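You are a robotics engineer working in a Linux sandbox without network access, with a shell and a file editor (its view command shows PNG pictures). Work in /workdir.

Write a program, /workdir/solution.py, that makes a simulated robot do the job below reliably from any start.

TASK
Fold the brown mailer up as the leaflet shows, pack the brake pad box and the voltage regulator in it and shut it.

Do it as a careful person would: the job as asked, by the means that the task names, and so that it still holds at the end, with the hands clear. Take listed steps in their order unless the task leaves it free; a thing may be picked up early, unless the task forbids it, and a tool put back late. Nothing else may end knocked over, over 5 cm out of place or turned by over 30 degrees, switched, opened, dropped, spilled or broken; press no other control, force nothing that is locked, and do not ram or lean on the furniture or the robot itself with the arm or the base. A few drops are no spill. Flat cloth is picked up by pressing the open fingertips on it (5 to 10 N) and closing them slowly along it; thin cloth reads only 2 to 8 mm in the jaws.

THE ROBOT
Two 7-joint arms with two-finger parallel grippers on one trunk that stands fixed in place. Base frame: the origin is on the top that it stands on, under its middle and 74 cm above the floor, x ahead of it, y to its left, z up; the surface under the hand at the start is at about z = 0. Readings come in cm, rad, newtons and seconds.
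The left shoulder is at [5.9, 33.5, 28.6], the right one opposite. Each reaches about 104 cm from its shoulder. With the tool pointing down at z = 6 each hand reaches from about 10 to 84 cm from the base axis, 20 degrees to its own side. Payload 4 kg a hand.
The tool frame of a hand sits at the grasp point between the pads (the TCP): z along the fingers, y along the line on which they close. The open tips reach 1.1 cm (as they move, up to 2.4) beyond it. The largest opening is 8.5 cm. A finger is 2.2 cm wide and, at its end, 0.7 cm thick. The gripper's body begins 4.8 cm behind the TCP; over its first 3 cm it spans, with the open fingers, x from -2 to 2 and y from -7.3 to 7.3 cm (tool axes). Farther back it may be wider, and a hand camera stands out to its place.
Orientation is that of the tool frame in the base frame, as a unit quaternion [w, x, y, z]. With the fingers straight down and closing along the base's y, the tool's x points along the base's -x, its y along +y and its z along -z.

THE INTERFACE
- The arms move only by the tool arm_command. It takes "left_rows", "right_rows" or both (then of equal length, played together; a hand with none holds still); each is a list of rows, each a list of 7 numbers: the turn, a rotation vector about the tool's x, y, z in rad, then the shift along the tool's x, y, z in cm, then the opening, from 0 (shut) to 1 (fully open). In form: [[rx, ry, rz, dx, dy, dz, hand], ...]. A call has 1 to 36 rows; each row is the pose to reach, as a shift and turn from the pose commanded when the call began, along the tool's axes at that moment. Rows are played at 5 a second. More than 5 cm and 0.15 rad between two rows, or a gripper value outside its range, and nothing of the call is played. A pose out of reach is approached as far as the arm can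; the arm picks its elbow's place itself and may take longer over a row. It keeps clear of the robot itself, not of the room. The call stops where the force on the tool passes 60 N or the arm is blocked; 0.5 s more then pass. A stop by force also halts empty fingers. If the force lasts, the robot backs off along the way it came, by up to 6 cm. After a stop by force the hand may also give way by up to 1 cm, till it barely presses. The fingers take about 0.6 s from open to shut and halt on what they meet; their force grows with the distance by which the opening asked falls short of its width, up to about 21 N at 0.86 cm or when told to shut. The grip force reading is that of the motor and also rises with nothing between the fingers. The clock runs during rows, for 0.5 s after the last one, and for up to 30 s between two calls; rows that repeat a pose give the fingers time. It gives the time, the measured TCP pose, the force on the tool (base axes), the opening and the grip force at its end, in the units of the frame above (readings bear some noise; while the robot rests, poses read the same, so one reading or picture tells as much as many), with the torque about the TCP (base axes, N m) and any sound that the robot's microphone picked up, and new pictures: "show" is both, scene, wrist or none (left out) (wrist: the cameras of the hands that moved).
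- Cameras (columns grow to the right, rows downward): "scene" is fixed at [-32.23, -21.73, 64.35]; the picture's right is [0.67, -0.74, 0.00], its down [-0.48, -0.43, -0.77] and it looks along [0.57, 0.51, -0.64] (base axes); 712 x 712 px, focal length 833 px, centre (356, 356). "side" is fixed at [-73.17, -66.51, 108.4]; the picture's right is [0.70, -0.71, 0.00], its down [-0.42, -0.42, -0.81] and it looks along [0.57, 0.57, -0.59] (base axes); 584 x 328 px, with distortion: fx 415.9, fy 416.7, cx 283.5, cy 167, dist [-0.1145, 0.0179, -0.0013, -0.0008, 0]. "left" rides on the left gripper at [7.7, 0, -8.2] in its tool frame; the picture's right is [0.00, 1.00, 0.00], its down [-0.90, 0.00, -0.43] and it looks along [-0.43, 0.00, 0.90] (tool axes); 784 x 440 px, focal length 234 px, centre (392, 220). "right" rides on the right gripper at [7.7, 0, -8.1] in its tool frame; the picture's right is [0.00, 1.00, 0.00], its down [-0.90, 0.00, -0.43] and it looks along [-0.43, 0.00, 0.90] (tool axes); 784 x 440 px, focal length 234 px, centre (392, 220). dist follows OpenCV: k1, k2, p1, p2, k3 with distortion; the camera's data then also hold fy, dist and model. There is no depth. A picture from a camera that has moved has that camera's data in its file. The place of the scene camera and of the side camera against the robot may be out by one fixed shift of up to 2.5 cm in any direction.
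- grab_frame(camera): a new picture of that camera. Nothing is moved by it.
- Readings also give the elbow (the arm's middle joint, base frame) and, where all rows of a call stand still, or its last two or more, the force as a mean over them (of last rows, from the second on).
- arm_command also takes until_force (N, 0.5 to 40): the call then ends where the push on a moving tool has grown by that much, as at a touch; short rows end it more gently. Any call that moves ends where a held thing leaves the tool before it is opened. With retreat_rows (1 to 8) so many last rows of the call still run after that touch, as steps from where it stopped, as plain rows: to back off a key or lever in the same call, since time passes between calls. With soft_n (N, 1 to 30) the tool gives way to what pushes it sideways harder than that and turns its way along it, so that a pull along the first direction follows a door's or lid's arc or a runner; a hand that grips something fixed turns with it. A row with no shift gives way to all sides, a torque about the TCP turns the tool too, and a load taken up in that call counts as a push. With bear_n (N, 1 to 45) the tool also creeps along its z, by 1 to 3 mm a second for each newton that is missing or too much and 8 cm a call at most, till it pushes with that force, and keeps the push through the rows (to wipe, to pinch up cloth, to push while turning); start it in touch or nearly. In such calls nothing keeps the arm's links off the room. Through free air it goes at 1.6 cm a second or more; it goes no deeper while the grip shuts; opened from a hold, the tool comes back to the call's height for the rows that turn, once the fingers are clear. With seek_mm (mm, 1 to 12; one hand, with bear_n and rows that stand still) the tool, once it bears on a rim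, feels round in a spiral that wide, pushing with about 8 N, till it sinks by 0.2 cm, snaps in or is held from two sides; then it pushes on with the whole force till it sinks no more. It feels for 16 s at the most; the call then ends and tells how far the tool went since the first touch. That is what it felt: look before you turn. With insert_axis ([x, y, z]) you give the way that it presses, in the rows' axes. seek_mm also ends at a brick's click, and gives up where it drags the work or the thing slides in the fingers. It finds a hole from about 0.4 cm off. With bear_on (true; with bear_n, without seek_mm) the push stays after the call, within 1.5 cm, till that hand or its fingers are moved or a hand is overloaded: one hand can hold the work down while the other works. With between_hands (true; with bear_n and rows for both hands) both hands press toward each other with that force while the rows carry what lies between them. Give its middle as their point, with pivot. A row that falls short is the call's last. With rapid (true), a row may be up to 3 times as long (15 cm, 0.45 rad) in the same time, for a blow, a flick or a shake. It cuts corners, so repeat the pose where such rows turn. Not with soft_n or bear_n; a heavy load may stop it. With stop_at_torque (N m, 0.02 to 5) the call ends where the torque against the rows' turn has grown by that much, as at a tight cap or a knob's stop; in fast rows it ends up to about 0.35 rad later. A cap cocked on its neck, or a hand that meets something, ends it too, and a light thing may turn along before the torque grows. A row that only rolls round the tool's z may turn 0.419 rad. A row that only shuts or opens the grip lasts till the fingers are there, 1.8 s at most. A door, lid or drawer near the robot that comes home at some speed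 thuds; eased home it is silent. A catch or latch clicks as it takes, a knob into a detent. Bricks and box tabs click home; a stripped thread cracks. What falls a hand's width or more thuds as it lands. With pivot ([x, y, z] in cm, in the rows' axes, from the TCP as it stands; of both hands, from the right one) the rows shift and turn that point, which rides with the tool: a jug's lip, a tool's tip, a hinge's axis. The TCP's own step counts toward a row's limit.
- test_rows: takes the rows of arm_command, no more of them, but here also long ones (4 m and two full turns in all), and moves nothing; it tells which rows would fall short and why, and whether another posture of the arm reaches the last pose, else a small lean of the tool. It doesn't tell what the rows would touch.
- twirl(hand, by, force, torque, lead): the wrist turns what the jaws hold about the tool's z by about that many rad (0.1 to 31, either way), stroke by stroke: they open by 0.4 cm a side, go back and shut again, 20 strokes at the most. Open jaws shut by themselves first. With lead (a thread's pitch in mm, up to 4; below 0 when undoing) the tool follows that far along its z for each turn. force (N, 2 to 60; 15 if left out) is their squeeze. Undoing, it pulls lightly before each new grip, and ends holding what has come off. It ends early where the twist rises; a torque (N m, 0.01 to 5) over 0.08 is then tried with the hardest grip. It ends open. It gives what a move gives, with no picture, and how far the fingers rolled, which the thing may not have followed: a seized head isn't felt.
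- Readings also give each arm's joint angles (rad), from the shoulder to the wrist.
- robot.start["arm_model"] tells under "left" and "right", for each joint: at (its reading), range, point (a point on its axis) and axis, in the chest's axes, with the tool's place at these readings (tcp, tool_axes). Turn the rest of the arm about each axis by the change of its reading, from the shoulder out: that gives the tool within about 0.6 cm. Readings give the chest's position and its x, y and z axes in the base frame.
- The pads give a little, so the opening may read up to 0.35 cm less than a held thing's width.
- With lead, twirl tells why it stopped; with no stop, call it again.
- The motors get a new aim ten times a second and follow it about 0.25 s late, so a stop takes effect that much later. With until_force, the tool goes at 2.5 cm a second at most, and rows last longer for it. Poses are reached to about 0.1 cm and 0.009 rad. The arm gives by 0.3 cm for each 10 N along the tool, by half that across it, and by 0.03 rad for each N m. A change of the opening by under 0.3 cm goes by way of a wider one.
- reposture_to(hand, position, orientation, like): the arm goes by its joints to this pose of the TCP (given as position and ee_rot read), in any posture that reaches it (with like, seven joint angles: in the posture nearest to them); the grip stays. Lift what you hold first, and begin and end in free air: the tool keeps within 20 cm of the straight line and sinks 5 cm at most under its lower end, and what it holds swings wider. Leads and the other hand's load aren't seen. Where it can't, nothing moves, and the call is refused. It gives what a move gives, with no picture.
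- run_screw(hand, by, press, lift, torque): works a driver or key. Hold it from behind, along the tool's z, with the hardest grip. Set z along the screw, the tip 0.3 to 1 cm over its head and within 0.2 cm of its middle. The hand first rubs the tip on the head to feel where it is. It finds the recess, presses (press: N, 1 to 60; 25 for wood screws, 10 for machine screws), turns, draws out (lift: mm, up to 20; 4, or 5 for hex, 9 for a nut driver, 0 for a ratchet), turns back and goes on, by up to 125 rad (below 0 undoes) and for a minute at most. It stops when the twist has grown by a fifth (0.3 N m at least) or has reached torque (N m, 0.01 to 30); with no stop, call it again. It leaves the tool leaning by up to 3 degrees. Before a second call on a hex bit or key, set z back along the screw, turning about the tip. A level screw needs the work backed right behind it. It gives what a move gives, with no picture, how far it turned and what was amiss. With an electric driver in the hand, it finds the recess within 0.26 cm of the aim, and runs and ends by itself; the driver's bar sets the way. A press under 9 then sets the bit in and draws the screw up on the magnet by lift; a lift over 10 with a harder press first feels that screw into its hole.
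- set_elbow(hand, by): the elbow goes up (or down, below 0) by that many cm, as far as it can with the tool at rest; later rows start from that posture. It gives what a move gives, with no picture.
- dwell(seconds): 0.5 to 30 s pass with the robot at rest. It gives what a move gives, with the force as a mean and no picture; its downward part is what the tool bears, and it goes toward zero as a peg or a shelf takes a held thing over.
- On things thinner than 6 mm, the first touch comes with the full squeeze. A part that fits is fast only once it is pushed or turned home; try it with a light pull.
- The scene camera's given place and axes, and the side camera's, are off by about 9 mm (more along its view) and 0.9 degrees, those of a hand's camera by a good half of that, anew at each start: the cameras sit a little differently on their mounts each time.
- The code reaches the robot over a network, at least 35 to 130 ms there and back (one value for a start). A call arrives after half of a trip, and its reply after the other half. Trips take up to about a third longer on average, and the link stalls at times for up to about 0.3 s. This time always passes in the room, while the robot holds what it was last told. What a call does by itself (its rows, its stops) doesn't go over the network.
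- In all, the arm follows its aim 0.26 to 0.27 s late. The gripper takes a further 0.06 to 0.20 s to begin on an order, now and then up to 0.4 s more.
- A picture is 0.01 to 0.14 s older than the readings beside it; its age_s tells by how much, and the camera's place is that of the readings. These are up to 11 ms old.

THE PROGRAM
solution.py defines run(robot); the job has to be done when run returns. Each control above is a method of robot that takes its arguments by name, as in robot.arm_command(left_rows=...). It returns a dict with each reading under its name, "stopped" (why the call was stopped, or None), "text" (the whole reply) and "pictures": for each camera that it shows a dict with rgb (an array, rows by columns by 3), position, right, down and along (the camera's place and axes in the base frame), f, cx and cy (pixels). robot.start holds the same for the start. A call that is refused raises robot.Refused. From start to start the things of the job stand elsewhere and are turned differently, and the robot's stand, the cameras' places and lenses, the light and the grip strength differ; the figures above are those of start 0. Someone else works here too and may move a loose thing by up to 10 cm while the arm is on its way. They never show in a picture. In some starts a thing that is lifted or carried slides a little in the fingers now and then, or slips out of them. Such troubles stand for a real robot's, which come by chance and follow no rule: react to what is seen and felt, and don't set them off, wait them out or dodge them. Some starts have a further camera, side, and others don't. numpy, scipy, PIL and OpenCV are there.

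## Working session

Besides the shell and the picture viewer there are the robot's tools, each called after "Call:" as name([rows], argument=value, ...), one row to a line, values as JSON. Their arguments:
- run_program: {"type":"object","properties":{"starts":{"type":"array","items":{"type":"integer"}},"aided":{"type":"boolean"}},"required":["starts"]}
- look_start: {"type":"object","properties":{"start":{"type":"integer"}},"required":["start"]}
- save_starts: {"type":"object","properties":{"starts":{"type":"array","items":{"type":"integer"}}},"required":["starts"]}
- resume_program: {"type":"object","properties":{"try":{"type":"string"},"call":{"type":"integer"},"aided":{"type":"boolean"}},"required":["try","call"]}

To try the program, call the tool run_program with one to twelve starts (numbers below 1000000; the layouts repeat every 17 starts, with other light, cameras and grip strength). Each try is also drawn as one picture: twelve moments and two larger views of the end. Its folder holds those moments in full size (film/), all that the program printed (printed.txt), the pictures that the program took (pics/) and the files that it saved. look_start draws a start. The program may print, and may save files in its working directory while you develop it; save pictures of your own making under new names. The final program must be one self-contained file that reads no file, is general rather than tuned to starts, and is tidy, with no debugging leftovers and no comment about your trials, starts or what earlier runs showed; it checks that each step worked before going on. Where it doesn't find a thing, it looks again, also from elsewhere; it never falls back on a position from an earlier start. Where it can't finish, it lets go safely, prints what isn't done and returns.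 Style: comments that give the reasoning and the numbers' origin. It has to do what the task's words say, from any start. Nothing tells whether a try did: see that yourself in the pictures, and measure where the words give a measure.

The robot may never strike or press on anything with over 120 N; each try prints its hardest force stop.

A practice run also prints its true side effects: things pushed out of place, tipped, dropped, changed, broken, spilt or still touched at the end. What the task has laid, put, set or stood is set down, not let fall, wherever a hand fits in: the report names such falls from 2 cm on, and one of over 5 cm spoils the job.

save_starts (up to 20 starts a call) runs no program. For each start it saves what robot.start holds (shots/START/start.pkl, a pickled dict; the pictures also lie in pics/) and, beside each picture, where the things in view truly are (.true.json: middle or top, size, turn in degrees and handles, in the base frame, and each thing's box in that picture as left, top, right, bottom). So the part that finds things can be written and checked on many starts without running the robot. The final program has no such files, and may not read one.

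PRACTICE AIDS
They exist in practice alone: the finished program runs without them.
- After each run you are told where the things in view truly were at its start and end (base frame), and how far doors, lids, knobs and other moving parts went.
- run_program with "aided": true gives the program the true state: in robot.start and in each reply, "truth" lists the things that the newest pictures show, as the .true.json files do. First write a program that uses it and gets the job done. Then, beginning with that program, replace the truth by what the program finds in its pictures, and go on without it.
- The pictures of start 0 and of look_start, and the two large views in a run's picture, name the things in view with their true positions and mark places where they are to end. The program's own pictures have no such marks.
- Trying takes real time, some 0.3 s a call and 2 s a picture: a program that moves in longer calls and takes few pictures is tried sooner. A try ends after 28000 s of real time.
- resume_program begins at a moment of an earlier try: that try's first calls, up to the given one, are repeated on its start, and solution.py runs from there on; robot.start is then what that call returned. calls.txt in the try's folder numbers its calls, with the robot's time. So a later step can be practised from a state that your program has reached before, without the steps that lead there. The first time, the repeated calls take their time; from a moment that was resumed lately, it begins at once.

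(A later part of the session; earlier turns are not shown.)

```bash
cd /workdir/dev; wc -l core.py sight.py paths.py places.py steps.py; cat core.py
```

```text
  396 core.py
  343 sight.py
  216 paths.py
  149 places.py
  758 steps.py
 1862 total
"""Fold the mailer as its leaflet shows, pack the brake pad box and the voltage regulator, and shut it.

The mailer is modelled as rigid panels on springy creases. Fitting that model's outline to the pictures tells where
it lies and how far each crease is bent, and all paths of the hands are laid out in its frame. One hand holds while
the other folds. Each step is checked by sight, force, the fingers' gap or sound, and is done again if it failed.

Lengths are in cm, forces in N, and angles in degrees except for those of joints and rows, which are in rad.
"""
import re
from collections import namedtuple
from contextlib import suppress
from dataclasses import dataclass, replace
from functools import partial
from itertools import pairwise, product

import cv2
import numpy as np
from scipy import ndimage
from scipy.spatial.distance import cdist
from scipy.spatial.transform import Rotation as Rot

HANDS = ("left", "right")
OTHER = {"left": "right", "right": "left"}
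EX, EY, EZ = np.eye(3)
rad = np.radians


def vec(*v):
    return np.array(v, float)


def unit(v):
    return np.asarray(v, float) / np.linalg.norm(v)


def turn(axis, degrees):
    return Rot.from_rotvec(np.asarray(axis, float) * rad(degrees)).as_matrix()


def rotvec(R):
    return Rot.from_matrix(R).as_rotvec()


def sin(degrees):
    return np.sin(rad(degrees))


def cos(degrees):
    return np.cos(rad(degrees))


def down(camera_side):
    """Tool axes with the fingers straight down and the hand camera on the given side."""
    x = unit(camera_side)
    return np.column_stack([x, np.cross(-EZ, x), -EZ])


# ---------------------------------------------------------------------------------------------------------------
# The robot.

OPEN = 8.5    # the fingers' largest gap
FINGER = 1.1  # half a finger's width, and half the thickness of both when they are shut
WRIST = 31    # from the TCP back to where the wrist bends
GIVE = 0.055  # cm by which arm and finger yield sideways for each N
CRUISE = 24   # the height at which the fingers clear the open lid
# Where the hands wait: out of each other's way, with their cameras looking down on the work.
REST = {"left": vec(34, 48, 32), "right": vec(33, -10, 32)}


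def tip_length(gap):
    """How far the tips reach beyond the TCP: 1.1 when open and 2.4 when shut, as they swing on 5.715 cm links."""
    return np.sqrt(5.715 ** 2 - (gap / 2 - 0.62) ** 2) - 3.29


class Pose:
    """A hand's TCP `p`, its tool axes as the columns of `R`, and the gap between its fingers."""

    def __init__(self, p, R, gap):
        self.p, self.R, self.gap = np.asarray(p, float), R, gap

    def moved(self, shift=0, gap=None):
        return Pose(self.p + shift, self.R, self.gap if gap is None else gap)

    def distance(self, other):
        """A turn counts as its arc at the knuckles, 7 cm out."""
        return np.linalg.norm(self.p - other.p) + 5 * np.linalg.norm(self.R - other.R)

    def back(self, by):
        """Drawn back along the fingers."""
        return self.moved(-by * self.R[:, 2])

    def lifted(self, height=CRUISE):
        return self.moved(EZ * max(0, height - self.p[2]))


def tip_at(point, R, gap, offset=(0, 0, 0)):
    """Pose that has the point `offset` from the middle between the fingertips at `point`."""
    return Pose(np.asarray(point, float) - offset - R[:, 2] * tip_length(gap), R, gap)


class Place:
    """A frame on the table. Calling it takes points and poses into the base frame, and `local` takes them back."""

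    def __init__(self, x, y, yaw):
        self.x, self.y, self.yaw = x, y, yaw
        self.o, self.R = vec(x, y, 0), turn(EZ, yaw)

    def __call__(self, a):
        if isinstance(a, Pose):
            return Pose(self.o + self.R @ a.p, self.R @ a.R, a.gap)
        if isinstance(a, (list, tuple)):
            return [self(b) for b in a]
        return self.o + np.asarray(a, float) @ self.R.T

    def local(self, a):
        if isinstance(a, Pose):
            return Pose(self.R.T @ (a.p - self.o), self.R.T @ a.R, a.gap)
        return (np.asarray(a, float) - self.o) @ self.R

    def distance(self, other):
        """A degree counts as 0.2 cm, its arc at the mailer's corners."""
        return np.linalg.norm(self.o - other.o) + 0.2 * abs(self.yaw - other.yaw)

    def towards(self, other, share):
        return Place(*(self.o + share * (other.o - self.o))[:2], self.yaw + share * (other.yaw - self.yaw))


def between(start, poses, step=4.0, twist=0.14):
    """The way through the poses in rows of at most `step` cm and `twist` rad, which also sets the speed."""
    out = []
    for end in poses:
        v = rotvec(start.R.T @ end.R)
        n = int(np.ceil(max(1, np.linalg.norm(end.p - start.p) / step, np.linalg.norm(v) / twist,
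                            abs(end.gap - start.gap) / min(2.5, 2 * step))))
        for t in np.arange(1, n + 1) / n:
            out.append(Pose(start.p + t * (end.p - start.p), start.R @ Rot.from_rotvec(t * v).as_matrix(),
                            start.gap + t * (end.gap - start.gap)))
        start = end
    return out


class Arm:
    """An arm's kinematics, to choose beforehand a posture in which no joint comes to its end during a move."""

    def __init__(self, model, chest):
        self.at, self.limits = np.array(model["at"]), np.array(model["range"])
        self.points = np.array(model["point"]) + chest
        self.axes = np.array([unit(a) for a in model["axis"]])
        self.tcp = np.array(model["tcp"]) + chest
        self.tool = Rot.from_matrix(np.array(model["tool_axes"]).T).as_matrix()
        self.K = np.array([np.cross(np.eye(3), a) for a in self.axes])

    def reach(self, poses, shifts=np.zeros((1, 3))):
        """For each of the shifts, how far the wrist stays within 24.5 to 73 cm of the shoulder, the elbow's range."""
        spans = cdist(self.points[1] - shifts, np.reshape([pose.back(WRIST).p for pose in poses], (-1, 3)))
        return np.minimum(spans - 24.5, 73 - spans).min(1, initial=20)

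    def forward(self, q):
        """For rows of seven joint angles: the TCP, the tool's axes, and each joint's point and axis."""
        n = len(q)
        R, t = np.tile(np.eye(3), (n, 1, 1)), np.zeros((n, 3))
        points, axes = np.empty((n, 7, 3)), np.empty((n, 7, 3))
        for j, K in enumerate(self.K):
            points[:, j], axes[:, j] = R @ self.points[j] + t, R @ self.axes[j]
            a = (q[:, j] - self.at[j])[:, None, None]
            R = R @ (np.eye(3) + np.sin(a) * K + (1 - np.cos(a)) * (K @ K))
            t = points[:, j] - R @ self.points[j]
        return R @ self.tcp + t, R @ self.tool, points, axes

    def solve(self, q, p, R, rounds):
        """Damped least squares toward a pose, with 30 cm counting as 1 rad. The spare freedom keeps the joints
        0.4 rad off their ends and the elbow up. Gives the joint angles and what they still miss."""
        lo, hi = self.limits.T
        for _ in range(rounds):
            at, axes_now, points, axes = self.forward(q)
            miss = np.hstack([(p - at) / 30, rotvec(R @ axes_now.transpose(0, 2, 1))])
            J = np.concatenate([np.cross(axes, at[:, None] - points) / 30, axes], 2).transpose(0, 2, 1)
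            inverse = J.transpose(0, 2, 1) @ np.linalg.inv(J @ J.transpose(0, 2, 1) + 1e-4 * np.eye(6))
            wish = 0.3 * (np.maximum(0, lo + 0.4 - q) - np.maximum(0, q - hi + 0.4))
            wish[:, 2] -= 0.05 * q[:, 2]
            dq = (inverse @ (miss[..., None] - J @ wish[..., None]))[..., 0] + wish
            q = np.clip(q + dq / np.maximum(1, np.abs(dq).max(1, keepdims=True) / 0.4), lo, hi)
        return q, np.linalg.norm(miss, axis=1)

    def postures(self, poses, q=None):
        """Joint paths along the poses, from `q` or several windings of the wrist, with their room to the limits."""
        path = [poses[0]] + between(poses[0], poses[1:], 3.0, 0.15)
        if q is None:
            w = path[0].back(WRIST).p - self.points[1]
            q1 = np.arctan2(w[1], w[0]) * self.axes[0, 2]
            q = [[q1, 0.5, 0, 1.9, a, b, c] for a in (-1.8, 0, 1.8) for b in (-0.7, 0.7) for c in (-2.2, 0, 2.2)]
            q, miss = self.solve(np.array(q), path[0].p, path[0].R, 40)
        track, room = [], np.full(len(q), 1.0)
        for pose in path:
            q, miss = self.solve(q, pose.p, pose.R, 4)
            # The elbow's angle is the same in every posture, so it needs less of a margin.
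            gap = np.minimum(q - self.limits[:, 0], self.limits[:, 1] - q) * [1, 1, 1, 3, 1, 1, 1]
            room = np.minimum(room, gap.min(1) - 20 * miss)
            track.append(q)
        return np.array(track).transpose(1, 0, 2), room


def chain(a, b, radius, n):
    """Balls (x, y, z, r) along a line."""
    return np.column_stack([np.linspace(a, b, n), np.full(n, radius)])


def hand_balls(pose):
    """The fingers with their links, the cameras and the wrist as balls, sized from the pictures."""
    half, tip = pose.gap / 2, tip_length(pose.gap)
    knuckle = (5.4 + 0.26 * half, -6 - 0.26 * half)
    quarter = np.vstack([chain((0.7, half + 0.4, tip - 0.4), (0.7, half + 0.8, tip - 3.4), 0.42, 6),
                         chain((0.7, half + 2.3, tip - 4), (0.7, *knuckle), 0.85, 6),
                         chain((1.2, half + 0.8, tip - 4.8), (1.2, 1.3, -7.5), 0.75, 5),
                         chain((0.7, *knuckle), (0.7, 3.2, -8), 0.85, 3)])
    balls = np.vstack([quarter * [x, y, 1, 1] for x in (1, -1) for y in (1, -1)]
                      + [chain((6, -3, -15.4), (6, 3, -15.4), 2.0, 4), chain((-4, 0, -8.8), (-4, 0, -11.2), 1.6, 3),
                         chain((4, 0, -11.5), (8.6, 0, -9.4), 1.9, 3), chain((0, 0, -11), (0, 0, -27), 3.9, 8),
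                         [(0, 0, -WRIST, 4.7)]])
    return np.column_stack([balls[:, :3] @ pose.R.T + pose.p, balls[:, 3]])


# The robot's fixed parts: the arms' feet and shoulders, and the mast with its foot and bracket.
TRUNK = np.vstack([chain((6, 33.3, 2), (6, 33.3, 29), 4.7, 12), chain((6, -33.3, 2), (6, -33.3, 29), 4.7, 12),
                   chain((6, 33.3, 26), (6, 33.3, 34), 6.8, 3), chain((6, -33.3, 26), (6, -33.3, 34), 6.8, 3),
                   chain((0, 0, 3), (0, 0, 9), 5.5, 3), chain((-8, 0, 14), (3.5, 0, 14), 3.5, 6),
                   chain((-3, 0, 16), (-17, 0, 75), 2.6, 40)])


class Trouble(Exception):
    """A step did not go as planned."""


def require(condition, otherwise):
    if not condition:
        raise Trouble(otherwise)


class Robot:
    """Moves the hands along poses in the base frame; `aim` is the pose that each hand was last told."""

    def __init__(self, robot):
        self.io, self.now = robot, robot.start
        self.arm = {h: Arm(robot.start["arm_model"][h], robot.start["chest position"]) for h in HANDS}
        self.aim = {h: self.pose(h) for h in HANDS}
        self.rest = REST
        self.clicks = 0

    def pose(self, hand):
        w, x, y, z = self.now[hand + "_ee_rot"]
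        return Pose(self.now[hand + "_position"], Rot.from_quat([x, y, z, w]).as_matrix(),
                    float(np.clip(self.now[hand + "_gripper_width"], 0, OPEN)))

    def joints(self, hand):
        return np.array(self.now[hand + "_joint angles"])

    def force(self, hand):
        return np.array(self.now.get(hand + "_mean force", self.now[hand + "_ft_force"]))

    def balls(self, hand):
        """The whole arm as it stands."""
        joints = self.arm[hand].forward(self.joints(hand)[None])[2][0]
        return np.vstack([hand_balls(self.pose(hand)), chain(joints[1], joints[3], 6, 14),
                          chain(joints[3], joints[5], 5, 12)])

    def rows(self, hand, path):
        a = self.aim[hand]
        return [[*map(float, rotvec(a.R.T @ b.R)), *map(float, a.R.T @ (b.p - a.p)),
                 float(np.clip(b.gap / OPEN, 0, 1))] for b in path]

    def play(self, paths, **options):
        """One call. Gives the number of rows that were begun.

        Rows count from the commanded pose, which no reading tells, so `aim` follows it: after a stop, a press or
        a row that fell short, it is taken from where the hand is."""
        self.now = self.io.arm_command(**{h + "_rows": self.rows(h, p) for h, p in paths.items()}, **options)
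        self.clicks += "click" in str(self.now.get("heard"))
        stopped = self.now["stopped"]
        row = re.search(r"row (\d+)", stopped or "")
        for hand, path in paths.items():
            begun = min(len(path), int(row.group(1))) if row else len(path)
            got, last = self.pose(hand), path[begun - 1]
            if stopped and "now the measured" in stopped:
                last = got.moved(gap=last.gap)
            elif stopped:
                passed = between(self.aim[hand], path[:begun], 0.03)
                last = min(passed, key=got.distance)
                if np.linalg.norm(last.p - got.p) > 0.3:
                    last = got.moved(gap=last.gap)
            elif "bear_n" in options:
                last = got.moved(gap=last.gap)
            elif np.linalg.norm(last.p - got.p) > 0.25 and np.linalg.norm(self.force(hand)) < 2:
                last = Pose(got.p, last.R, last.gap)
            self.aim[hand] = last
        return begun

    def move_both(self, goals, step=4.0, twist=0.14, holding=False, **options):
        """Each hand goes through its poses. False if a touch that was asked for ended the move."""
        paths = {h: between(self.aim[h], g, step, twist) for h, g in goals.items()}
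        while True:
            n = min(36, max(map(len, paths.values())))
            begun = self.play({h: (p + p[-1:] * n)[:n] for h, p in paths.items()}, **options)
            stopped = self.now["stopped"] or ""
            if "as was asked" in stopped:
                return False
            # Card that slides between the pads as it folds also reads as a lost hold; that is no trouble.
            if stopped and (holding or "left the tool" not in stopped):
                raise Trouble(stopped)
            for hand, path in paths.items():
                if f"{hand} hand out of reach" in self.now["text"] and self.pose(hand).distance(path[:begun][-1]) > 1.5:
                    self.aim[hand] = self.pose(hand).moved(gap=self.aim[hand].gap)
                    raise Trouble(f"the {hand} arm does not reach its pose")
            done = begun - bool(stopped)
            paths = {h: between(self.aim[h], p[done:]) for h, p in paths.items() if p[done:]}
            if not paths:
                return True

    def move(self, hand, poses, step=4.0, twist=0.14, **options):
        return self.move_both({hand: poses if isinstance(poses, list) else [poses]}, step, twist, **options)

    def shift(self, hand, by, step=4.0, gap=None, **options):
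        return self.move(hand, self.aim[hand].moved(by, gap), step, **options)

    def lift(self, hand, by):
        """Rise from a press. The robot's aim lay below the reading by the arm's give, so it is read anew."""
        for _ in range(4):
            self.shift(hand, by * EZ, 1.0)
            if self.force(hand)[2] < 2.5:
                break
        self.aim[hand] = Pose(self.pose(hand).p, self.aim[hand].R, self.aim[hand].gap)

    def parked(self, hand, a):
        """Poses at the hand's resting place that follow well on `a`: swung round the shoulder, upright or not."""
        was, then = (p - self.arm[hand].points[1] for p in (a.back(WRIST).p, self.rest[hand]))
        swing = turn(EZ, np.degrees(np.arctan2(then[1], then[0]) - np.arctan2(was[1], was[0])))
        upright = Rot.align_vectors([-EZ], [a.R[:, 2]])[0].as_matrix() @ a.R
        return [Pose(self.rest[hand], R, a.gap) for R in (swing @ upright, a.R, swing @ a.R)]

    def park(self, hand, gap=None):
        """Go straight up, and then to the resting place."""
        def room(way):
            return min(0.03, self.arm[hand].postures([a] + way, self.joints(hand)[None])[1][0])

        a = self.aim[hand]
        if np.linalg.norm(a.p - self.rest[hand]) < 1 and gap in (None, a.gap):
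            return
        require(np.linalg.norm(self.aim[OTHER[hand]].p - self.rest[hand]) > 18, "the other hand is in the way")
        up, home = max(([a.lifted(z), home] for z in (CRUISE, 14) for home in self.parked(hand, a)), key=room)
        try:
            self.move(hand, [up, home.moved(gap=gap)])
        except Trouble:
            # The other arm may be in the way upward, or a joint at its end. Above the mailer's walls the straight
            # way will do, or else a swing of the whole arm.
            if self.now["stopped"] or self.pose(hand).p[2] < 9:
                raise
            try:
                self.move(hand, home)
            except Trouble:
                require(self.pose(hand).p[2] > 14 and self.take_posture(hand, [home]), f"the {hand} arm is stuck")
            self.shift(hand, 0, gap=gap)

    def ways(self, hand, poses):
        """Ways from the resting place through the poses, the best first: (room to the limits, home, joints there)."""
        found = []
        for home in self.parked(hand, poses[0]):
            track, room = self.arm[hand].postures([home] + poses)
            # Room counts most; then come little travel of the joints and an upright elbow.
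            cost = (-np.minimum(room, 0.35) + 0.01 * np.abs(track[:, 0] - self.joints(hand)).sum(1)
                    + 0.01 * np.abs(np.diff(track, axis=1)).sum((1, 2)) + 0.1 * np.abs(track[:, :, 2]).max(1))
            best = np.argmin(cost)
            found.append((cost[best], room[best], home, track[best, 0]))
        return [way[1:] for way in sorted(found, key=lambda way: way[0])]

    def take_posture(self, hand, poses):
        """Swing to the resting place, into a posture that goes on through the poses. False if that is refused."""
        for _, home, joints in self.ways(hand, poses):
            x, y, z, w = Rot.from_matrix(home.R).as_quat()
            with suppress(self.io.Refused):
                self.now = self.io.reposture_to(hand=hand, position=home.p.tolist(), orientation=[w, x, y, z],
                                                like=joints.tolist())
                self.aim[hand] = (self.pose(hand) if self.now["stopped"] else home).moved(gap=self.aim[hand].gap)
                return True
        return False

    def travel(self, hand, poses):
        """Go through free air to the first of the poses, in a posture that reaches them all."""
        first, over = poses[0], poses[0].lifted()
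        self.park(hand, first.gap)
        self.take_posture(hand, [over] + poses)
        try:
            self.move(hand, [over, first])
        except Trouble:
            # Just short of its goal the hand may meet the other arm, which leaves more room lower down.
            if self.now["stopped"] or self.pose(hand).distance(over) > 6:
                raise
            self.move(hand, [self.aim[hand].moved((first.p - over.p) / 2), first])
```

```bash
cd /workdir/dev; cat steps.py
```

```text
# ---------------------------------------------------------------------------------------------------------------
# The job.

TRIES = 4
# An item's top matches with 0.5 to 0.9 when it is in full view, and other things on the table with up to 0.35.
SURE = 0.42
# A shut lid is at 90 degrees; one whose tuck flap has missed the mailer springs back to about 50.
SHUT = 72
# The angles to which the creases spring back. The ears are bent outward as they scrape past the side flaps.
BACK_STANDING = {"back wall": 82, "lid": -19, "tuck": 4, "left back ear": -29, "right back ear": -29}
FRONT_STANDING = {"front wall": 90, "left front ear": -40, "right front ear": -40}
SIDE_CREASES, SIDE_SPRUNG = ("outer wall", "wall top", "inner wall"), (52, 45, 60)
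# The angles within which they lie if the hand loses the lid while raising it.
HALF_BENT = {"back wall": (0, 100), "lid": (-25, 45), "tuck": (-10, 70)}


@dataclass
class Item:
    name: str
    width: float
    matcher: object
    side: int            # its half of the mailer
    place: Place = None  # where it was last seen
    spot: Place = None   # where it waits while the mailer is folded
    hand: str = None     # the hand that packs it


class Job:
    def __init__(self, robot):
        self.bot = Robot(robot)
        self.items = [Item("brake pad box", 4.8, brake_box_match, 1),
                      Item("voltage regulator", 4.4, regulator_match, -1)]
        self.site = None
        self.cameras = {}
        self.state = {}          # the mailer's x, y and yaw, and the angle of each crease
        self.places = {}         # where the mailer lies for each stage
        self.dodge = 0           # 1 where the back wall has to be folded right in front of the left arm
        self.holds = {}          # hand: the pose in which it holds the mailer down
        self.loads = {}          # hand: the way back to where it took up its item
        self.clicks_before = {}  # hand: the count of clicks when it began its side wall

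    @property
    def box(self):
        return Place(self.state["x"], self.state["y"], self.state["yaw"])

    def expect(self, place, angles=()):
        self.state.update(angles, x=place.x, y=place.y, yaw=place.yaw)

    # Looking and planning.

    def view(self, camera):
        picture = self.bot.io.grab_frame(camera=camera)["pictures"][camera]
        return View(picture, self.cameras[camera], np.vstack([TRUNK, *map(self.bot.balls, HANDS)]))

    def views_from(self, hand, stations):
        """Pictures from above, at stations given as (x, y, the camera's side)."""
        poses = [Pose([x, y, 20], down(side), OPEN) for x, y, side in stations]
        self.bot.travel(hand, poses)
        views = []
        for pose in poses:
            self.bot.move(hand, [pose, pose])
            views.append(self.view(hand))
        self.bot.park(hand)
        return views

    def overview(self):
        """The mailer from both sides and from the scene camera."""
        x, y = np.clip(self.box.x, 26, 32), self.box.y
        return (self.views_from("right", [(x - 4, min(y - 17, 22), -EY)])
                + self.views_from("left", [(x + 4, y + 17, EY)]) + [self.view("scene")])

    def look(self, ranges=(), views=None):
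        """Find the mailer anew. `ranges` has the creases that are in doubt, with their least and greatest angles."""
        ranges, views = dict(ranges), views or [self.view(camera) for camera in self.cameras]
        doubt = {**dict.fromkeys(CREASES, 3), **dict.fromkeys(ranges, 10), "x": 2, "y": 2, "yaw": 6}
        seen, quality = fit_outline(views, search_angles(views, self.state, ranges), doubt)
        if quality < 0.7:
            elsewhere = search_angles(views, search_place(views, self.state, (16, 16), 40), ranges)
            seen, quality = max((seen, quality), fit_outline(views, elsewhere, doubt), key=lambda fit: fit[1])
        require(quality > 0.3, "the mailer does not look as it should")
        self.state.update({k: seen[k] for k in ("x", "y", "yaw", *ranges)})

    def survey(self):
        """Find everything. The blank's known outline also tells how each camera sits on its mount."""
        for hand in HANDS:
            self.bot.park(hand, OPEN)
        self.cameras = {"scene": Camera(1.5, 0.02), "left": Camera(0.5, 0.01), "right": Camera(0.5, 0.01)}
        # The rough search keeps to the table before the robot, as the furniture around it is brown too.
        flat = dict(dict.fromkeys(CREASES, 0.0), x=16, y=30, yaw=0)
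        self.state = search_place([self.view(camera) for camera in self.cameras], flat, (14, 36), 60)
        y = self.state["y"]
        near = min(y, 25)
        right = self.views_from("right", [(22, near - 10, -EY), (22, near + 2, EY), (30, near - 28, -EX),
                                          (29, near - 54, -EX)])
        close = right + self.views_from("left", [(31, y + 18, -EX), (31, y + 6, -EY)])
        scene, doubt = self.view("scene"), {"x": 3, "y": 3, "yaw": 10}
        rough = search_place(close, flat, (14, 36), 60)
        self.state = fit_outline(close, search_place(close, rough, (3, 3), 8), doubt)[0]
        afar = fit_outline([scene], search_place([scene], self.state, (8, 8), 3), doubt)[0]
        scene.camera.error[:3] += scene.axes @ [self.state["x"] - afar["x"], self.state["y"] - afar["y"], 0]
        self.state, quality = fit_outline([scene] + close, self.state, doubt, self.cameras.values())
        require(quality > 0.6, "the flat mailer is not to be seen")
        for item in self.items:
            score, item.place = find_item(close, item.matcher, (28, y), 45)
            require(score > 0.36, f"the {item.name} is not to be seen")
        stands = [place for score, place in (find_stand(close, y), find_stand(right[-1:], y - 72)) if score > 0.25]
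        own = self.box(lying()) + [item.place(ITEM) for item in self.items]
        self.site = Site([scene] + close, stands, own, self.bot.arm)
        self.plan()

    def plan(self):
        """Choose the mailer's place for each stage, and for each item a spot off its track and a hand.

        The places wished for lie midway between the mast and the left arm's foot: close to the robot while the
        blank is long, and farther out once the left wrist has to work over it."""
        best_place = self.site.best_place
        _, place, self.dodge = best_place(Place(28.3, 17.5, 0), [doubling_stage(0), doubling_stage(1)])
        self.bot.rest = {hand: REST[hand] + (place.y - 17.5) * EY for hand in HANDS}
        self.places = {"lifting": best_place(Place(11, 17.5, 0), [lifting_stage(self.dodge)]).place, "doubling": place}
        for name, *stages in (("front", FRONT), ("right ears", ear_stage("right"), ear_stage("right", steep=True)),
                              ("left ears", ear_stage("left")), ("left wall", rolling_stage("left")),
                              ("right wall", rolling_stage("right"))):
            place = self.places[name] = best_place(place, stages).place
        stops = [self.box, best_place(self.box, CATCHING).place, *self.places.values()]
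        track = [outline for k, (a, b) in enumerate(pairwise(stops)) for share in np.linspace(0, 1, 6)
                 for outline in a.towards(b, share)(lying() if k < 2 else BACK_UP)]
        self.places["shutting"] = best_place(Place(24.5, 19, 0), [SHUTTING]).place
        # The item that is moved first goes farther, and keeps clear of where the other one still lies.
        for item, other, aside in zip(self.items, self.items[::-1], (39, 29)):
            wishes, plans = {"right": Place(place.x + 6, place.y - aside, 0), "left": item.place}, []
            beside = [(other.spot or other.place)(ITEM)] + [self.places[hand + " wall"](FLAP_STRIP) for hand in HANDS]
            for item.hand, wish in wishes.items():
                spot = self.site.item_spot(wish, {item.hand, self.fetching_hand(item)}, beside, track, 20, 45)
                box = best_place(self.places["shutting"], [packing_stage(item.hand, item.side, item.width)])
                plans.append((spot.cost + box.cost, item.hand, spot.place, box.place))
            _, item.hand, item.spot, self.places[item.name] = min(plans)

    def choose(self, hand, routes):
        """The index of the first route that the arm follows well and freely, else of the best."""
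        merits = []
        for poses in routes:
            clear = min(0.15, (self.site.clearance(between(poses[0], poses))[0] - 0.6) / 10)
            merits.append(min(clear, self.bot.ways(hand, poses)[0][0]) if clear > -0.1 else clear - 1)
            if merits[-1] > 0.14:
                break
        return int(np.argmax(merits))

    # The two items.

    def fetching_hand(self, item):
        reaches = self.bot.arm[item.hand].reach([item.place(item_grip(OPEN)).lifted()])[0] > 0.5
        return item.hand if reaches else OTHER[item.hand]

    def spot_item(self, item, hand):
        """Find the item from the hand over it; where that fails, from higher up and from both sides."""
        last = item.place
        for shift in ((0, 0, 0), (0, 0, 11), (0, 8, 0), (0, -16, 0)):
            if any(shift):
                self.bot.move(hand, [self.bot.aim[hand].moved(vec(*shift))] * 3)
            score, place = find_item([self.view(hand)], item.matcher, last.o, 20 if any(shift) else 12)
            if score > (0.25 if np.linalg.norm(place.o - last.o) < 3 else SURE):
                item.place = place
                return
        item.place = None
        raise Trouble(f"the {item.name} is not where it was")

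    def search_item(self, item):
        """Look over the whole table for an item that has been lost from sight."""
        middle = self.places["front"]
        y = middle.y
        views = (self.views_from("right", [(24, y - 36, -EY), (24, y - 19, -EY)])
                 + self.views_from("left", [(32, y + 19, EY), (31, y + 30, -EX)]))
        score, place = find_item(views, item.matcher, middle.o, 50)
        require(score > SURE, f"the {item.name} is not to be seen")
        item.place = place

    def pick(self, item, hand, onward, leans):
        """Take the item so that it can be carried along one of the routes `onward(lean)`. Gives that route."""
        def route(grip, rest):
            low = item.place(grip)
            return [low.moved(9 * EZ, OPEN), low, low.lifted(rest[0].p[2]), *rest, rest[-1].lifted(14)]

        bot, blocked = self.bot, False
        for _ in range(6):
            options = [(item_grip(item.width + 1.8, flip, lean), rest) for lean in leans for flip in (0, 180)
                       for rest in onward(lean)]
            # A half turn is left out, as the wrist might take it either way round.
            options = [(grip, rest) for grip, rest in options if item.place(grip).R[:, 1] @ rest[0].R[:, 1] > -0.85]
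            grip, rest = options[self.choose(hand, [route(*option) for option in options])]
            bot.travel(hand, route(grip, rest))
            last = item.place
            self.spot_item(item, hand)
            if np.linalg.norm(item.place.o - last.o) > 2 or abs(sin(item.place.yaw - last.yaw)) > 0.25:
                blocked = False
                continue
            if blocked or self.site.clearance([item.place(grip)])[0] < 0.3:
                self.draw_out(item, hand)
                blocked = False
                continue
            low = item.place(Place(0, 0, 180 * (cos(item.place.yaw - last.yaw) < 0))(grip))
            bot.move(hand, [low.moved(7 * EZ)] * 3)
            bot.move(hand, low, 0.5, until_force=5)
            blocked = bot.aim[hand].p[2] > low.p[2] + 0.4
            if not blocked:
                bot.move(hand, [bot.aim[hand].moved(gap=0)] * 4, 1.5)
                if abs(bot.pose(hand).gap - item.width) < 0.4:
                    self.loads[hand] = [bot.aim[hand].lifted(rest[0].p[2]), bot.aim[hand]]
                    return rest
            self.let_go(hand, min(OPEN, item.width + 2.5))
        raise Trouble(f"the {item.name} could not be gripped")

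    def draw_out(self, item, hand):
        """With a fingertip on its top, draw an item away from what leaves the open hand no room."""
        view = self.view(hand)
        seen = [find_item([view], other.matcher, item.place.o, 8) for other in self.items if other is not item]
        beside = [place(ITEM) for score, place in seen if score > SURE]
        free = self.site.item_spot(item.place, [hand], beside).place
        way_out = unit(free.towards(self.places["front"], 0.02).o - item.place.o)
        tops = [tip_at(item.place.o + ITEM_HEIGHT * EZ, down(turn(EZ, a) @ way_out), 0) for a in (0, 45, -45, 90, -90)]
        routes = [[top.moved(5 * EZ), top, top.moved(4.5 * way_out)] for top in tops]
        route = routes[self.choose(hand, routes)]
        self.bot.travel(hand, route)
        self.bear(hand, route[1], 8)
        self.drag(hand, route[2:], 8)
        item.place = Place(*route[2].p[:2], item.place.yaw)

    def set_down(self, hand, route):
        bot, goal = self.bot, route[-1]
        bot.move(hand, [bot.aim[hand].lifted(route[0].p[2]), *route[:-1], goal.moved(1.2 * EZ)], 2.5, holding=True)
        bot.move(hand, goal.moved(-0.9 * EZ), 0.2, until_force=4)
        require(abs(bot.aim[hand].p[2] - goal.p[2]) < 0.8, "the table is not felt under the load")
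        del self.loads[hand]
        self.let_go(hand, bot.pose(hand).gap + 2)

    def set_aside(self, item, height=3):
        """Bring an item to its spot, carrying it low in case it slips."""
        def onward(lean):
            goals = (item.spot(item_grip(0, flip, lean)) for flip in (0, 180))
            return [[goal.moved(height * EZ), goal] for goal in goals]

        if item.place is None:
            self.search_item(item)
        if item.place.distance(item.spot) < 1:
            return
        hand = self.fetching_hand(item)
        if hand == "left":
            self.bot.travel("right", [Pose(self.bot.rest["right"] + vec(-3, -25, 2), down(-EX), OPEN)])
        self.set_down(hand, self.pick(item, hand, onward, (0, 14, -14, 28, -28, 40)))
        item.place = item.spot
        self.bot.park("right")

    def clear_way(self, views):
        """Put back a waiting item that has been moved, as it may lie where the fingers have to go."""
        for item in self.items:
            if item.place and not self.packed(item):
                score, place = find_item(views, item.matcher, item.place.o, 8)
                if score > SURE and np.linalg.norm(place.o - item.spot.o) > 2:
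                    item.place = place
                    self.set_aside(item)

    def pack(self, item):
        def onward(_):
            # The way in is from the side, past the open lid.
            return [self.box([inside.moved(vec(-1, 23 * SIDE[hand], 9)), inside.moved(9 * EZ), inside])]

        bot, hand, inside = self.bot, item.hand, packing_pose(item.side, item.width)
        self.release()
        if item.place is None:
            self.search_item(item)
        if self.packed(item):
< truncated lines 273-493 >
...   return tuck_from_above(TUCK_FLAP, back, lid or back, slope, pull + slid)

        bot, near, far, slid = self.bot, self.places["lifting"], self.places["doubling"], 0
        hold, press = (partial(pose, dodge=self.dodge) for pose in (lifting_hold, presser))
        # The left hand leans away from the right one, as far as its own shoulder lets it.
        lean = 104 - 10 * self.dodge
        rest = self.state["back wall"] * (self.state["back wall"] > 5)
        if rest > 75:
            self.expect(self.box, BACK_STANDING)
            return
        later = {"left": near([plate(rest, 70), plate(70, 72)]) + far([plate(110, 94), plate(172, lean, 110)]),
                 "right": [near(hold(20)), far(hold(33))]}
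        (self.catch_tuck_again if rest or self.state["tuck"] > 20 else self.catch_tuck)(near, later)
        # A light pull keeps the plate straight, so that the crease at the floor yields and not the lid's.
        angles = np.maximum(rest, (0, 0, 0, 3, 6, *range(10, 75, 5)))
        bot.move("left", self.box([plate(a, max(66, a), pull=np.interp(a, (30, 60), (0.5, 0.1))) for a in angles]
                                  + [plate(74, 100)]), 1, holding=True)

        # With the lid up the blank is short enough to go out from the robot. The right hand hovers over its floor.
        bot.lift("right", 0.9)
        bot.move("right", self.box(hold(20)).moved(0.15 * EZ))
        places = [(t, self.box.towards(far, t)) for t in np.linspace(0, 1, 20)]
        bot.move_both({"left": [place(plate(74 + 4 * t, 100 + 5 * t).moved(2.5 * t * EX)) for t, place in places],
                       "right": [place(hold(20 + 13 * t)).moved(0.2 * EZ) for t, place in places]}, holding=True)
        self.expect(far, {"back wall": 70, "lid": 6, "tuck": 30})
        self.bear("right", far(hold(33)), 20)
        self.look({"back wall": (45, 85)})
        box = self.box
        # The crease's spring leaves the blank 1.6 cm behind. Any more tells that the flap has slid in the fingers.
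        slid = 0.65 * np.clip(-far.local(box.o)[0] - 1.6, 0, 2)
        bot.move("left", box([plate(a, min(slope, lean)) for a, slope in ((80, 102), (90, 100), (100, 97), (112, 95))]),
                 1, holding=True)
        # A pull tells that the crease hangs in the air, and the floor would swing away as soon as it is let go.
        while bot.force("left")[2] < -2.5 and slid > -1.5:
            slid -= 0.2
            bot.move("left", [box(plate(112, min(95, lean)))] * 4)

        # Past upright the lid itself holds the floor down. The right hand goes round it to behind the wall.
        bot.lift("right", 2)
        self.holds = {}
        here = box.local(bot.aim["right"])
        bot.move("right", box([here.moved(-20 * EY, OPEN), Pose(here.p + vec(4, -24, 8), hold(0).R, 0)]))
        beside, above = box([press(128).moved(vec(1, -22, 5)), press(128).moved(vec(1, 0, 3))])
        bot.travel("right", [beside, *box([press(128), press(175)])])
        bot.move("left", box([plate(122, min(99, lean)), plate(132, lean)]), 1, holding=True)
        bot.move("right", [above, box(press(122))], 2)
        for pushed, back, lid in ((132, 131, 131), (148, 142, 127), (164, 152, 119), (180, 160, 112), (184, 162, 111)):
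            bot.move_both({"left": [box(plate(back, lean, lid))], "right": [box(press(pushed))]}, 0.3)
        bot.move_both({"left": box([plate(back, lean, lid) for back, lid in ((150, 117), (140, 120), (132, 116))]),
                       "right": box([press(angle) for angle in (158, 140, 120)])})
        bot.move("right", [above, beside], 2)
        bot.move("left", box([plate(120, min(96, lean), 103), plate(100, 82, 83), plate(83, 74, 68)]), 1)
        self.let_go("left", 3.5)
        bot.park("right")
        self.expect(box, BACK_STANDING)
        self.look({"back wall": (30, 100), "lid": (-25, 45)})
        require(self.state["back wall"] > 68, "the back wall does not stand")

    def front_wall(self):
        bot, goal = self.bot, self.places["front"]
        if self.state["front wall"] > 70:
            self.expect(self.box, FRONT_STANDING)
            return
        if self.box.distance(goal) > 2.5:
            self.drag_to(goal, FLOOR_HOLD["right"][0])
        self.hold("left", *FLOOR_HOLD["left"])
        flap = self.raise_flap("right", FRONT_FLAP, front_sweep(FRONT_FLAP))
        path = self.box(front_sweep(flap))
        bot.move("right", path[:8] + path[7:8] * 3, 0.7)
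        require(bot.force("right") @ self.box.R @ flap.out > 1, "the front wall has slipped off the finger")
        bot.move("right", path[8:] + path[-1:] * 4, 0.35)
        bot.move("right", path[:2:-1], 1.5)
        bot.shift("right", self.box.R @ vec(0, flap.detour, 6))
        self.expect(self.box, FRONT_STANDING)
        self.look({"front wall": (0, 110)})
        bot.park("right")
        require(self.state["front wall"] > 70, "the front wall does not stand")

    def double_over(self, hand, name, sweep, squeeze, leave):
        bot = self.bot
        bot.move(hand, self.box(sweep), 0.8)
        bot.move(hand, self.box(squeeze), 0.35)
        layers = bot.pose(hand).gap / CARD
        bot.move(hand, self.box(leave), 0.4)
        require(1.5 < layers < 4.5, f"the {name} did not fold")
        self.state[name] = 90

    def ear(self, hand, end):
        name = f"{hand} {end} ear"
        self.slide_to(self.places[hand + " ears"])
        self.hold(OTHER[hand], *FLOOR_HOLD[OTHER[hand]])
        low, steep = (ear_paths(SIDE[hand], 1 if end == "back" else -1, min(self.state[name], -10), steep)
                      for steep in (False, True))
        cramped = name == "right front ear" and self.bot.arm[hand].reach(self.box(sum(low, [])))[0] < 0.5
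        paths = steep if cramped else low
        self.approach(hand, [paths[0][0].moved(4 * EZ)] + sum(paths, []))
        self.double_over(hand, name, *paths)
        self.bot.park(hand)

    def side_wall(self, hand):
        """Stand the side flap up, wrap it over the ears, and press its tab into the floor's slot."""
        bot, side = self.bot, SIDE[hand]
        self.slide_to(self.places[hand + " wall"])
        self.hold(OTHER[hand], *(FLOOR_HOLD["right"] if hand == "left" else INNER_HOLD))
        clicks = self.clicks_before.setdefault(hand, bot.clicks)
        creases = [f"{hand} {part}" for part in SIDE_CREASES]
        if self.state[creases[1]] + self.state[creases[2]] > 50:
            roll = [astride(side, *a) for a in ROLL_AGAIN]
            self.approach(hand, [roll[0].moved(5 * EZ)] + roll)
        else:
            roll = [astride(side, *a) for a in ROLL[1:2] * 2 + ROLL[1:]]
            flap = self.raise_flap(hand, SIDE_FLAPS[hand], rising_path(SIDE_FLAPS[hand]) + roll)
            bot.move(hand, self.box(rising_path(flap)), 0.8, 0.1)
        bot.move(hand, self.box(roll), 0.4)
        squeeze, top = (self.box(astride(side, (8.3, z), (9, z), shut=True)) for z in (1.2, WALL + CARD))
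        bot.move(hand, [squeeze.moved(gap=gap) for gap in np.linspace(2.2, 1.8, 5)], 0.3)
        # The creases' spring drops the tab into its slot, but not while a pad's friction holds it up. The slot has
        # 1 mm of play, so the inner finger nudges the wall on by half of that at a time and backs off in between.
        nudges = [y - back for y in np.arange(0.1, 1, 0.05) for back in 3 * [0] + 3 * [0.45]]
        bot.move(hand, [squeeze.moved(self.box.R @ (side * y * EY), 1.8) for y in nudges])
        for gaps in (np.linspace(1.8, 0.45, 24), np.linspace(0.45, 0, 18)):
            bot.move(hand, [squeeze.moved(gap=gap) for gap in gaps], 0.3)
            # Outer wall, ear and inner wall make three layers.
            layers = bot.pose(hand).gap / CARD
            if layers < 4:
                break
        loose = squeeze.moved(gap=min(OPEN, layers * CARD + 0.9))
        bot.move(hand, [loose, loose, loose, loose.moved(7 * EZ)], 1)
        require(layers > 2, f"the {hand} side wall did not roll over")
        self.state.update(zip(creases, SIDE_SPRUNG))
        require(layers < 4, f"the {hand} side wall has jammed")
        bot.move(hand, [top.moved(1.6 * EZ)] * 3, 0.5)
        bot.move(hand, top.moved(-0.7 * EZ), 0.15, until_force=8)
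        bot.move(hand, [bot.aim[hand]] * 8, bear_n=20)
        bot.lift(hand, 2)
        bot.park(hand)
        require(bot.clicks > clicks, f"the {hand} side wall's tab did not click home")
        self.state.update({**dict.fromkeys(creases, 90), "front wall": 85, "back wall": 84})

    def take_tuck(self, hand):
        """Pinch the tuck flap from the side, as it stands, and hold the lid nearly upright."""
        def grip():
            back, lid, tuck = (self.state[name] for name in ranges)
            return tuck_from_side(SIDE[hand], back + lid, tuck, back, 5.5)

        ranges = {"back wall": (80, 95), **{name: self.state[name] + vec(-20, 20) for name in ("lid", "tuck")}}
        self.approach(hand, [grip().back(8), grip()] + lid_work(SIDE[hand]), ranges)
        self.bot.move(hand, self.box(grip().back(6)))
        self.pinch(hand, self.box(grip()))
        self.bot.move(hand, self.box(tuck_from_side(SIDE[hand])), 1)
        self.state.update({"back wall": 88, "lid": -8, "tuck": 0})

    def wings(self):
        """One hand holds the lid while the other doubles its wing over. The left one ends up holding it."""
        bot = self.bot
        # A lid that hangs forward is too near the right shoulder, so then the left hand takes it first.
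        hands = ["right", "left"] if self.state["lid"] < 10 else ["left", "right", "left"]
        self.take_tuck(hands[0])
        self.approach(hands[1], lid_work(SIDE[hands[1]]))
        for hand in hands[1:]:
            self.double_over(hand, f"{hand} wing", *wing_paths(SIDE[hand]))
            grip = tuck_from_side(SIDE[hand], gap=3)
            bot.move(hand, self.box([grip.back(6.5), grip]), 1.5)
            self.pinch(hand, self.box(grip))
            loose = bot.aim[OTHER[hand]].moved(gap=3)
            bot.move(OTHER[hand], [loose, loose, loose, loose.back(8)], 1.5)
        self.double_over("right", "right wing", *wing_paths(-1))
        bot.park("right")

    def close_lid(self):
        """The left hand bends the tuck flap square and hands the lid over to the right one, which drives it home."""
        bot = self.bot
        bot.move("left", self.box([tuck_from_side(1, 80 + 42 * t, 90 * t, 90) for t in np.linspace(0, 1, 12)]), 1)
        self.state.update({"back wall": 90, "lid": 32, "tuck": 90})
        self.approach("right", [FORK_WIDE.back(5), FORK_WIDE] + CLOSING)
        require(bot.pose("left").gap > 0.4 * CARD, "the tuck flap has slipped out of the fingers")
        box = self.box
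        bot.move("right", box(FORK_WIDE), 0.7)
        bot.move("right", [box(fork(122, 5.5, 38, 7.1))] * 3, 1)
        loose = bot.aim["left"].moved(0.3 * box.R @ way(122), 0.8)
        bot.move("left", [loose] * 4, 1)
        bot.move("left", loose.back(8), 1)
        bot.move("left", box(PROP[:2]), 1.5)
        bot.move("left", box(PROP[2]), 0.3)
        # Each pose is repeated, as the fingers lag behind the arm.
        bot.move("right", [box(pose) for pose in CLOSING for _ in range(5)], 1)
        bot.move("right", [box(CLOSING[-1])] * 8, bear_n=10)
        bot.lift("right", 8)
        bot.move("left", box(PROP[1::-1]), 1.5)
        for hand in HANDS:
            bot.park(hand)
        self.state.update({"lid": 90, "front wall": 87})
        self.look({"lid": (20, 95)}, self.overview())

    def feel_lid(self):
        """Pictures don't tell the last few degrees, so a fingertip feels how far the lid stands up, and presses it."""
        bot = self.bot
        self.approach("right", [LID_TOP.moved(6 * EZ), LID_TOP])
        bot.move("right", self.box(LID_TOP.moved(-EZ)), 0.2, until_force=2)
        height = bot.pose("right").p[2] - LID_TOP.p[2]
        bot.move("right", [bot.aim["right"]] * 8, bear_n=10)
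        bot.lift("right", 4)
        bot.park("right")
        return height

    def shut(self):
        if self.state["lid"] < SHUT:
            self.slide_to(self.places["shutting"] if self.state["lid"] < 10 else self.box)
            self.wings()
            self.close_lid()
        require(self.state["lid"] >= SHUT, "the lid has sprung open")
        require(self.feel_lid() < 0.6, "the lid does not lie flat")

    # The order of work.

    def steps(self):
        """(what it is, how it is done, the creases that are in doubt if it fails), in the leaflet's order."""
        steps = [("look at the table", self.survey, None)]
        steps += [(f"set the {item.name} aside", partial(self.set_aside, item), {}) for item in self.items]
        steps += [("fold up the back wall", self.back_wall, HALF_BENT),
                  ("fold up the front wall", self.front_wall, {"front wall": (0, 100)})]
        steps += [(f"fold in the {hand} {end} ear", partial(self.ear, hand, end), {f"{hand} {end} ear": (-50, 100)})
                  for hand in ("right", "left") for end in ("front", "back")]
        steps += [(f"roll over the {hand} side wall", partial(self.side_wall, hand),
                   {f"{hand} {part}": (0, 100) for part in SIDE_CREASES}) for hand in HANDS]
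        steps += [(f"pack the {item.name}", partial(self.pack, item), {}) for item in self.items]
        return steps + [("shut the lid", self.shut, {"lid": (-35, 95), "tuck": (-30, 95)})]

    def withdraw(self):
        """Let go safely: a held item is put back, and each hand backs out along its fingers, the holding one last."""
        bot = self.bot
        for hand in sorted(HANDS, key=lambda hand: hand in self.holds):
            with suppress(Trouble, bot.io.Refused):
                gap = bot.pose(hand).gap
                if hand in self.loads and gap > 1:
                    self.set_down(hand, self.loads[hand])
            with suppress(Trouble, bot.io.Refused):
                if bot.aim[hand].p[2] < CRUISE - 0.5:
                    self.let_go(hand, min(OPEN, gap + 1.5) if gap > 0.4 * CARD else 0, 7)
            with suppress(Trouble, bot.io.Refused):
                bot.park(hand)
        self.holds, self.loads = {}, {}

    def attempt(self, name, step, doubts):
        """Do a step. If it fails, let go, see how things stand, and do it again from there."""
        for again in range(TRIES):
            try:
                if again and doubts is not None:
                    views = self.overview()
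                    self.look(doubts, views)
                    if doubts:
                        self.clear_way(views[:2])
                step()
                return True
            except (Trouble, self.bot.io.Refused) as trouble:
                print(f"Trying to {name}: {trouble}")
                self.withdraw()
        return False


def run(robot):
    job = Job(robot)
    steps = job.steps()
    while steps and job.attempt(*steps[0]):
        steps.pop(0)
    print("Not done: " + "; ".join(step[0] for step in steps) if steps else "The mailer is folded, packed and shut.")
```

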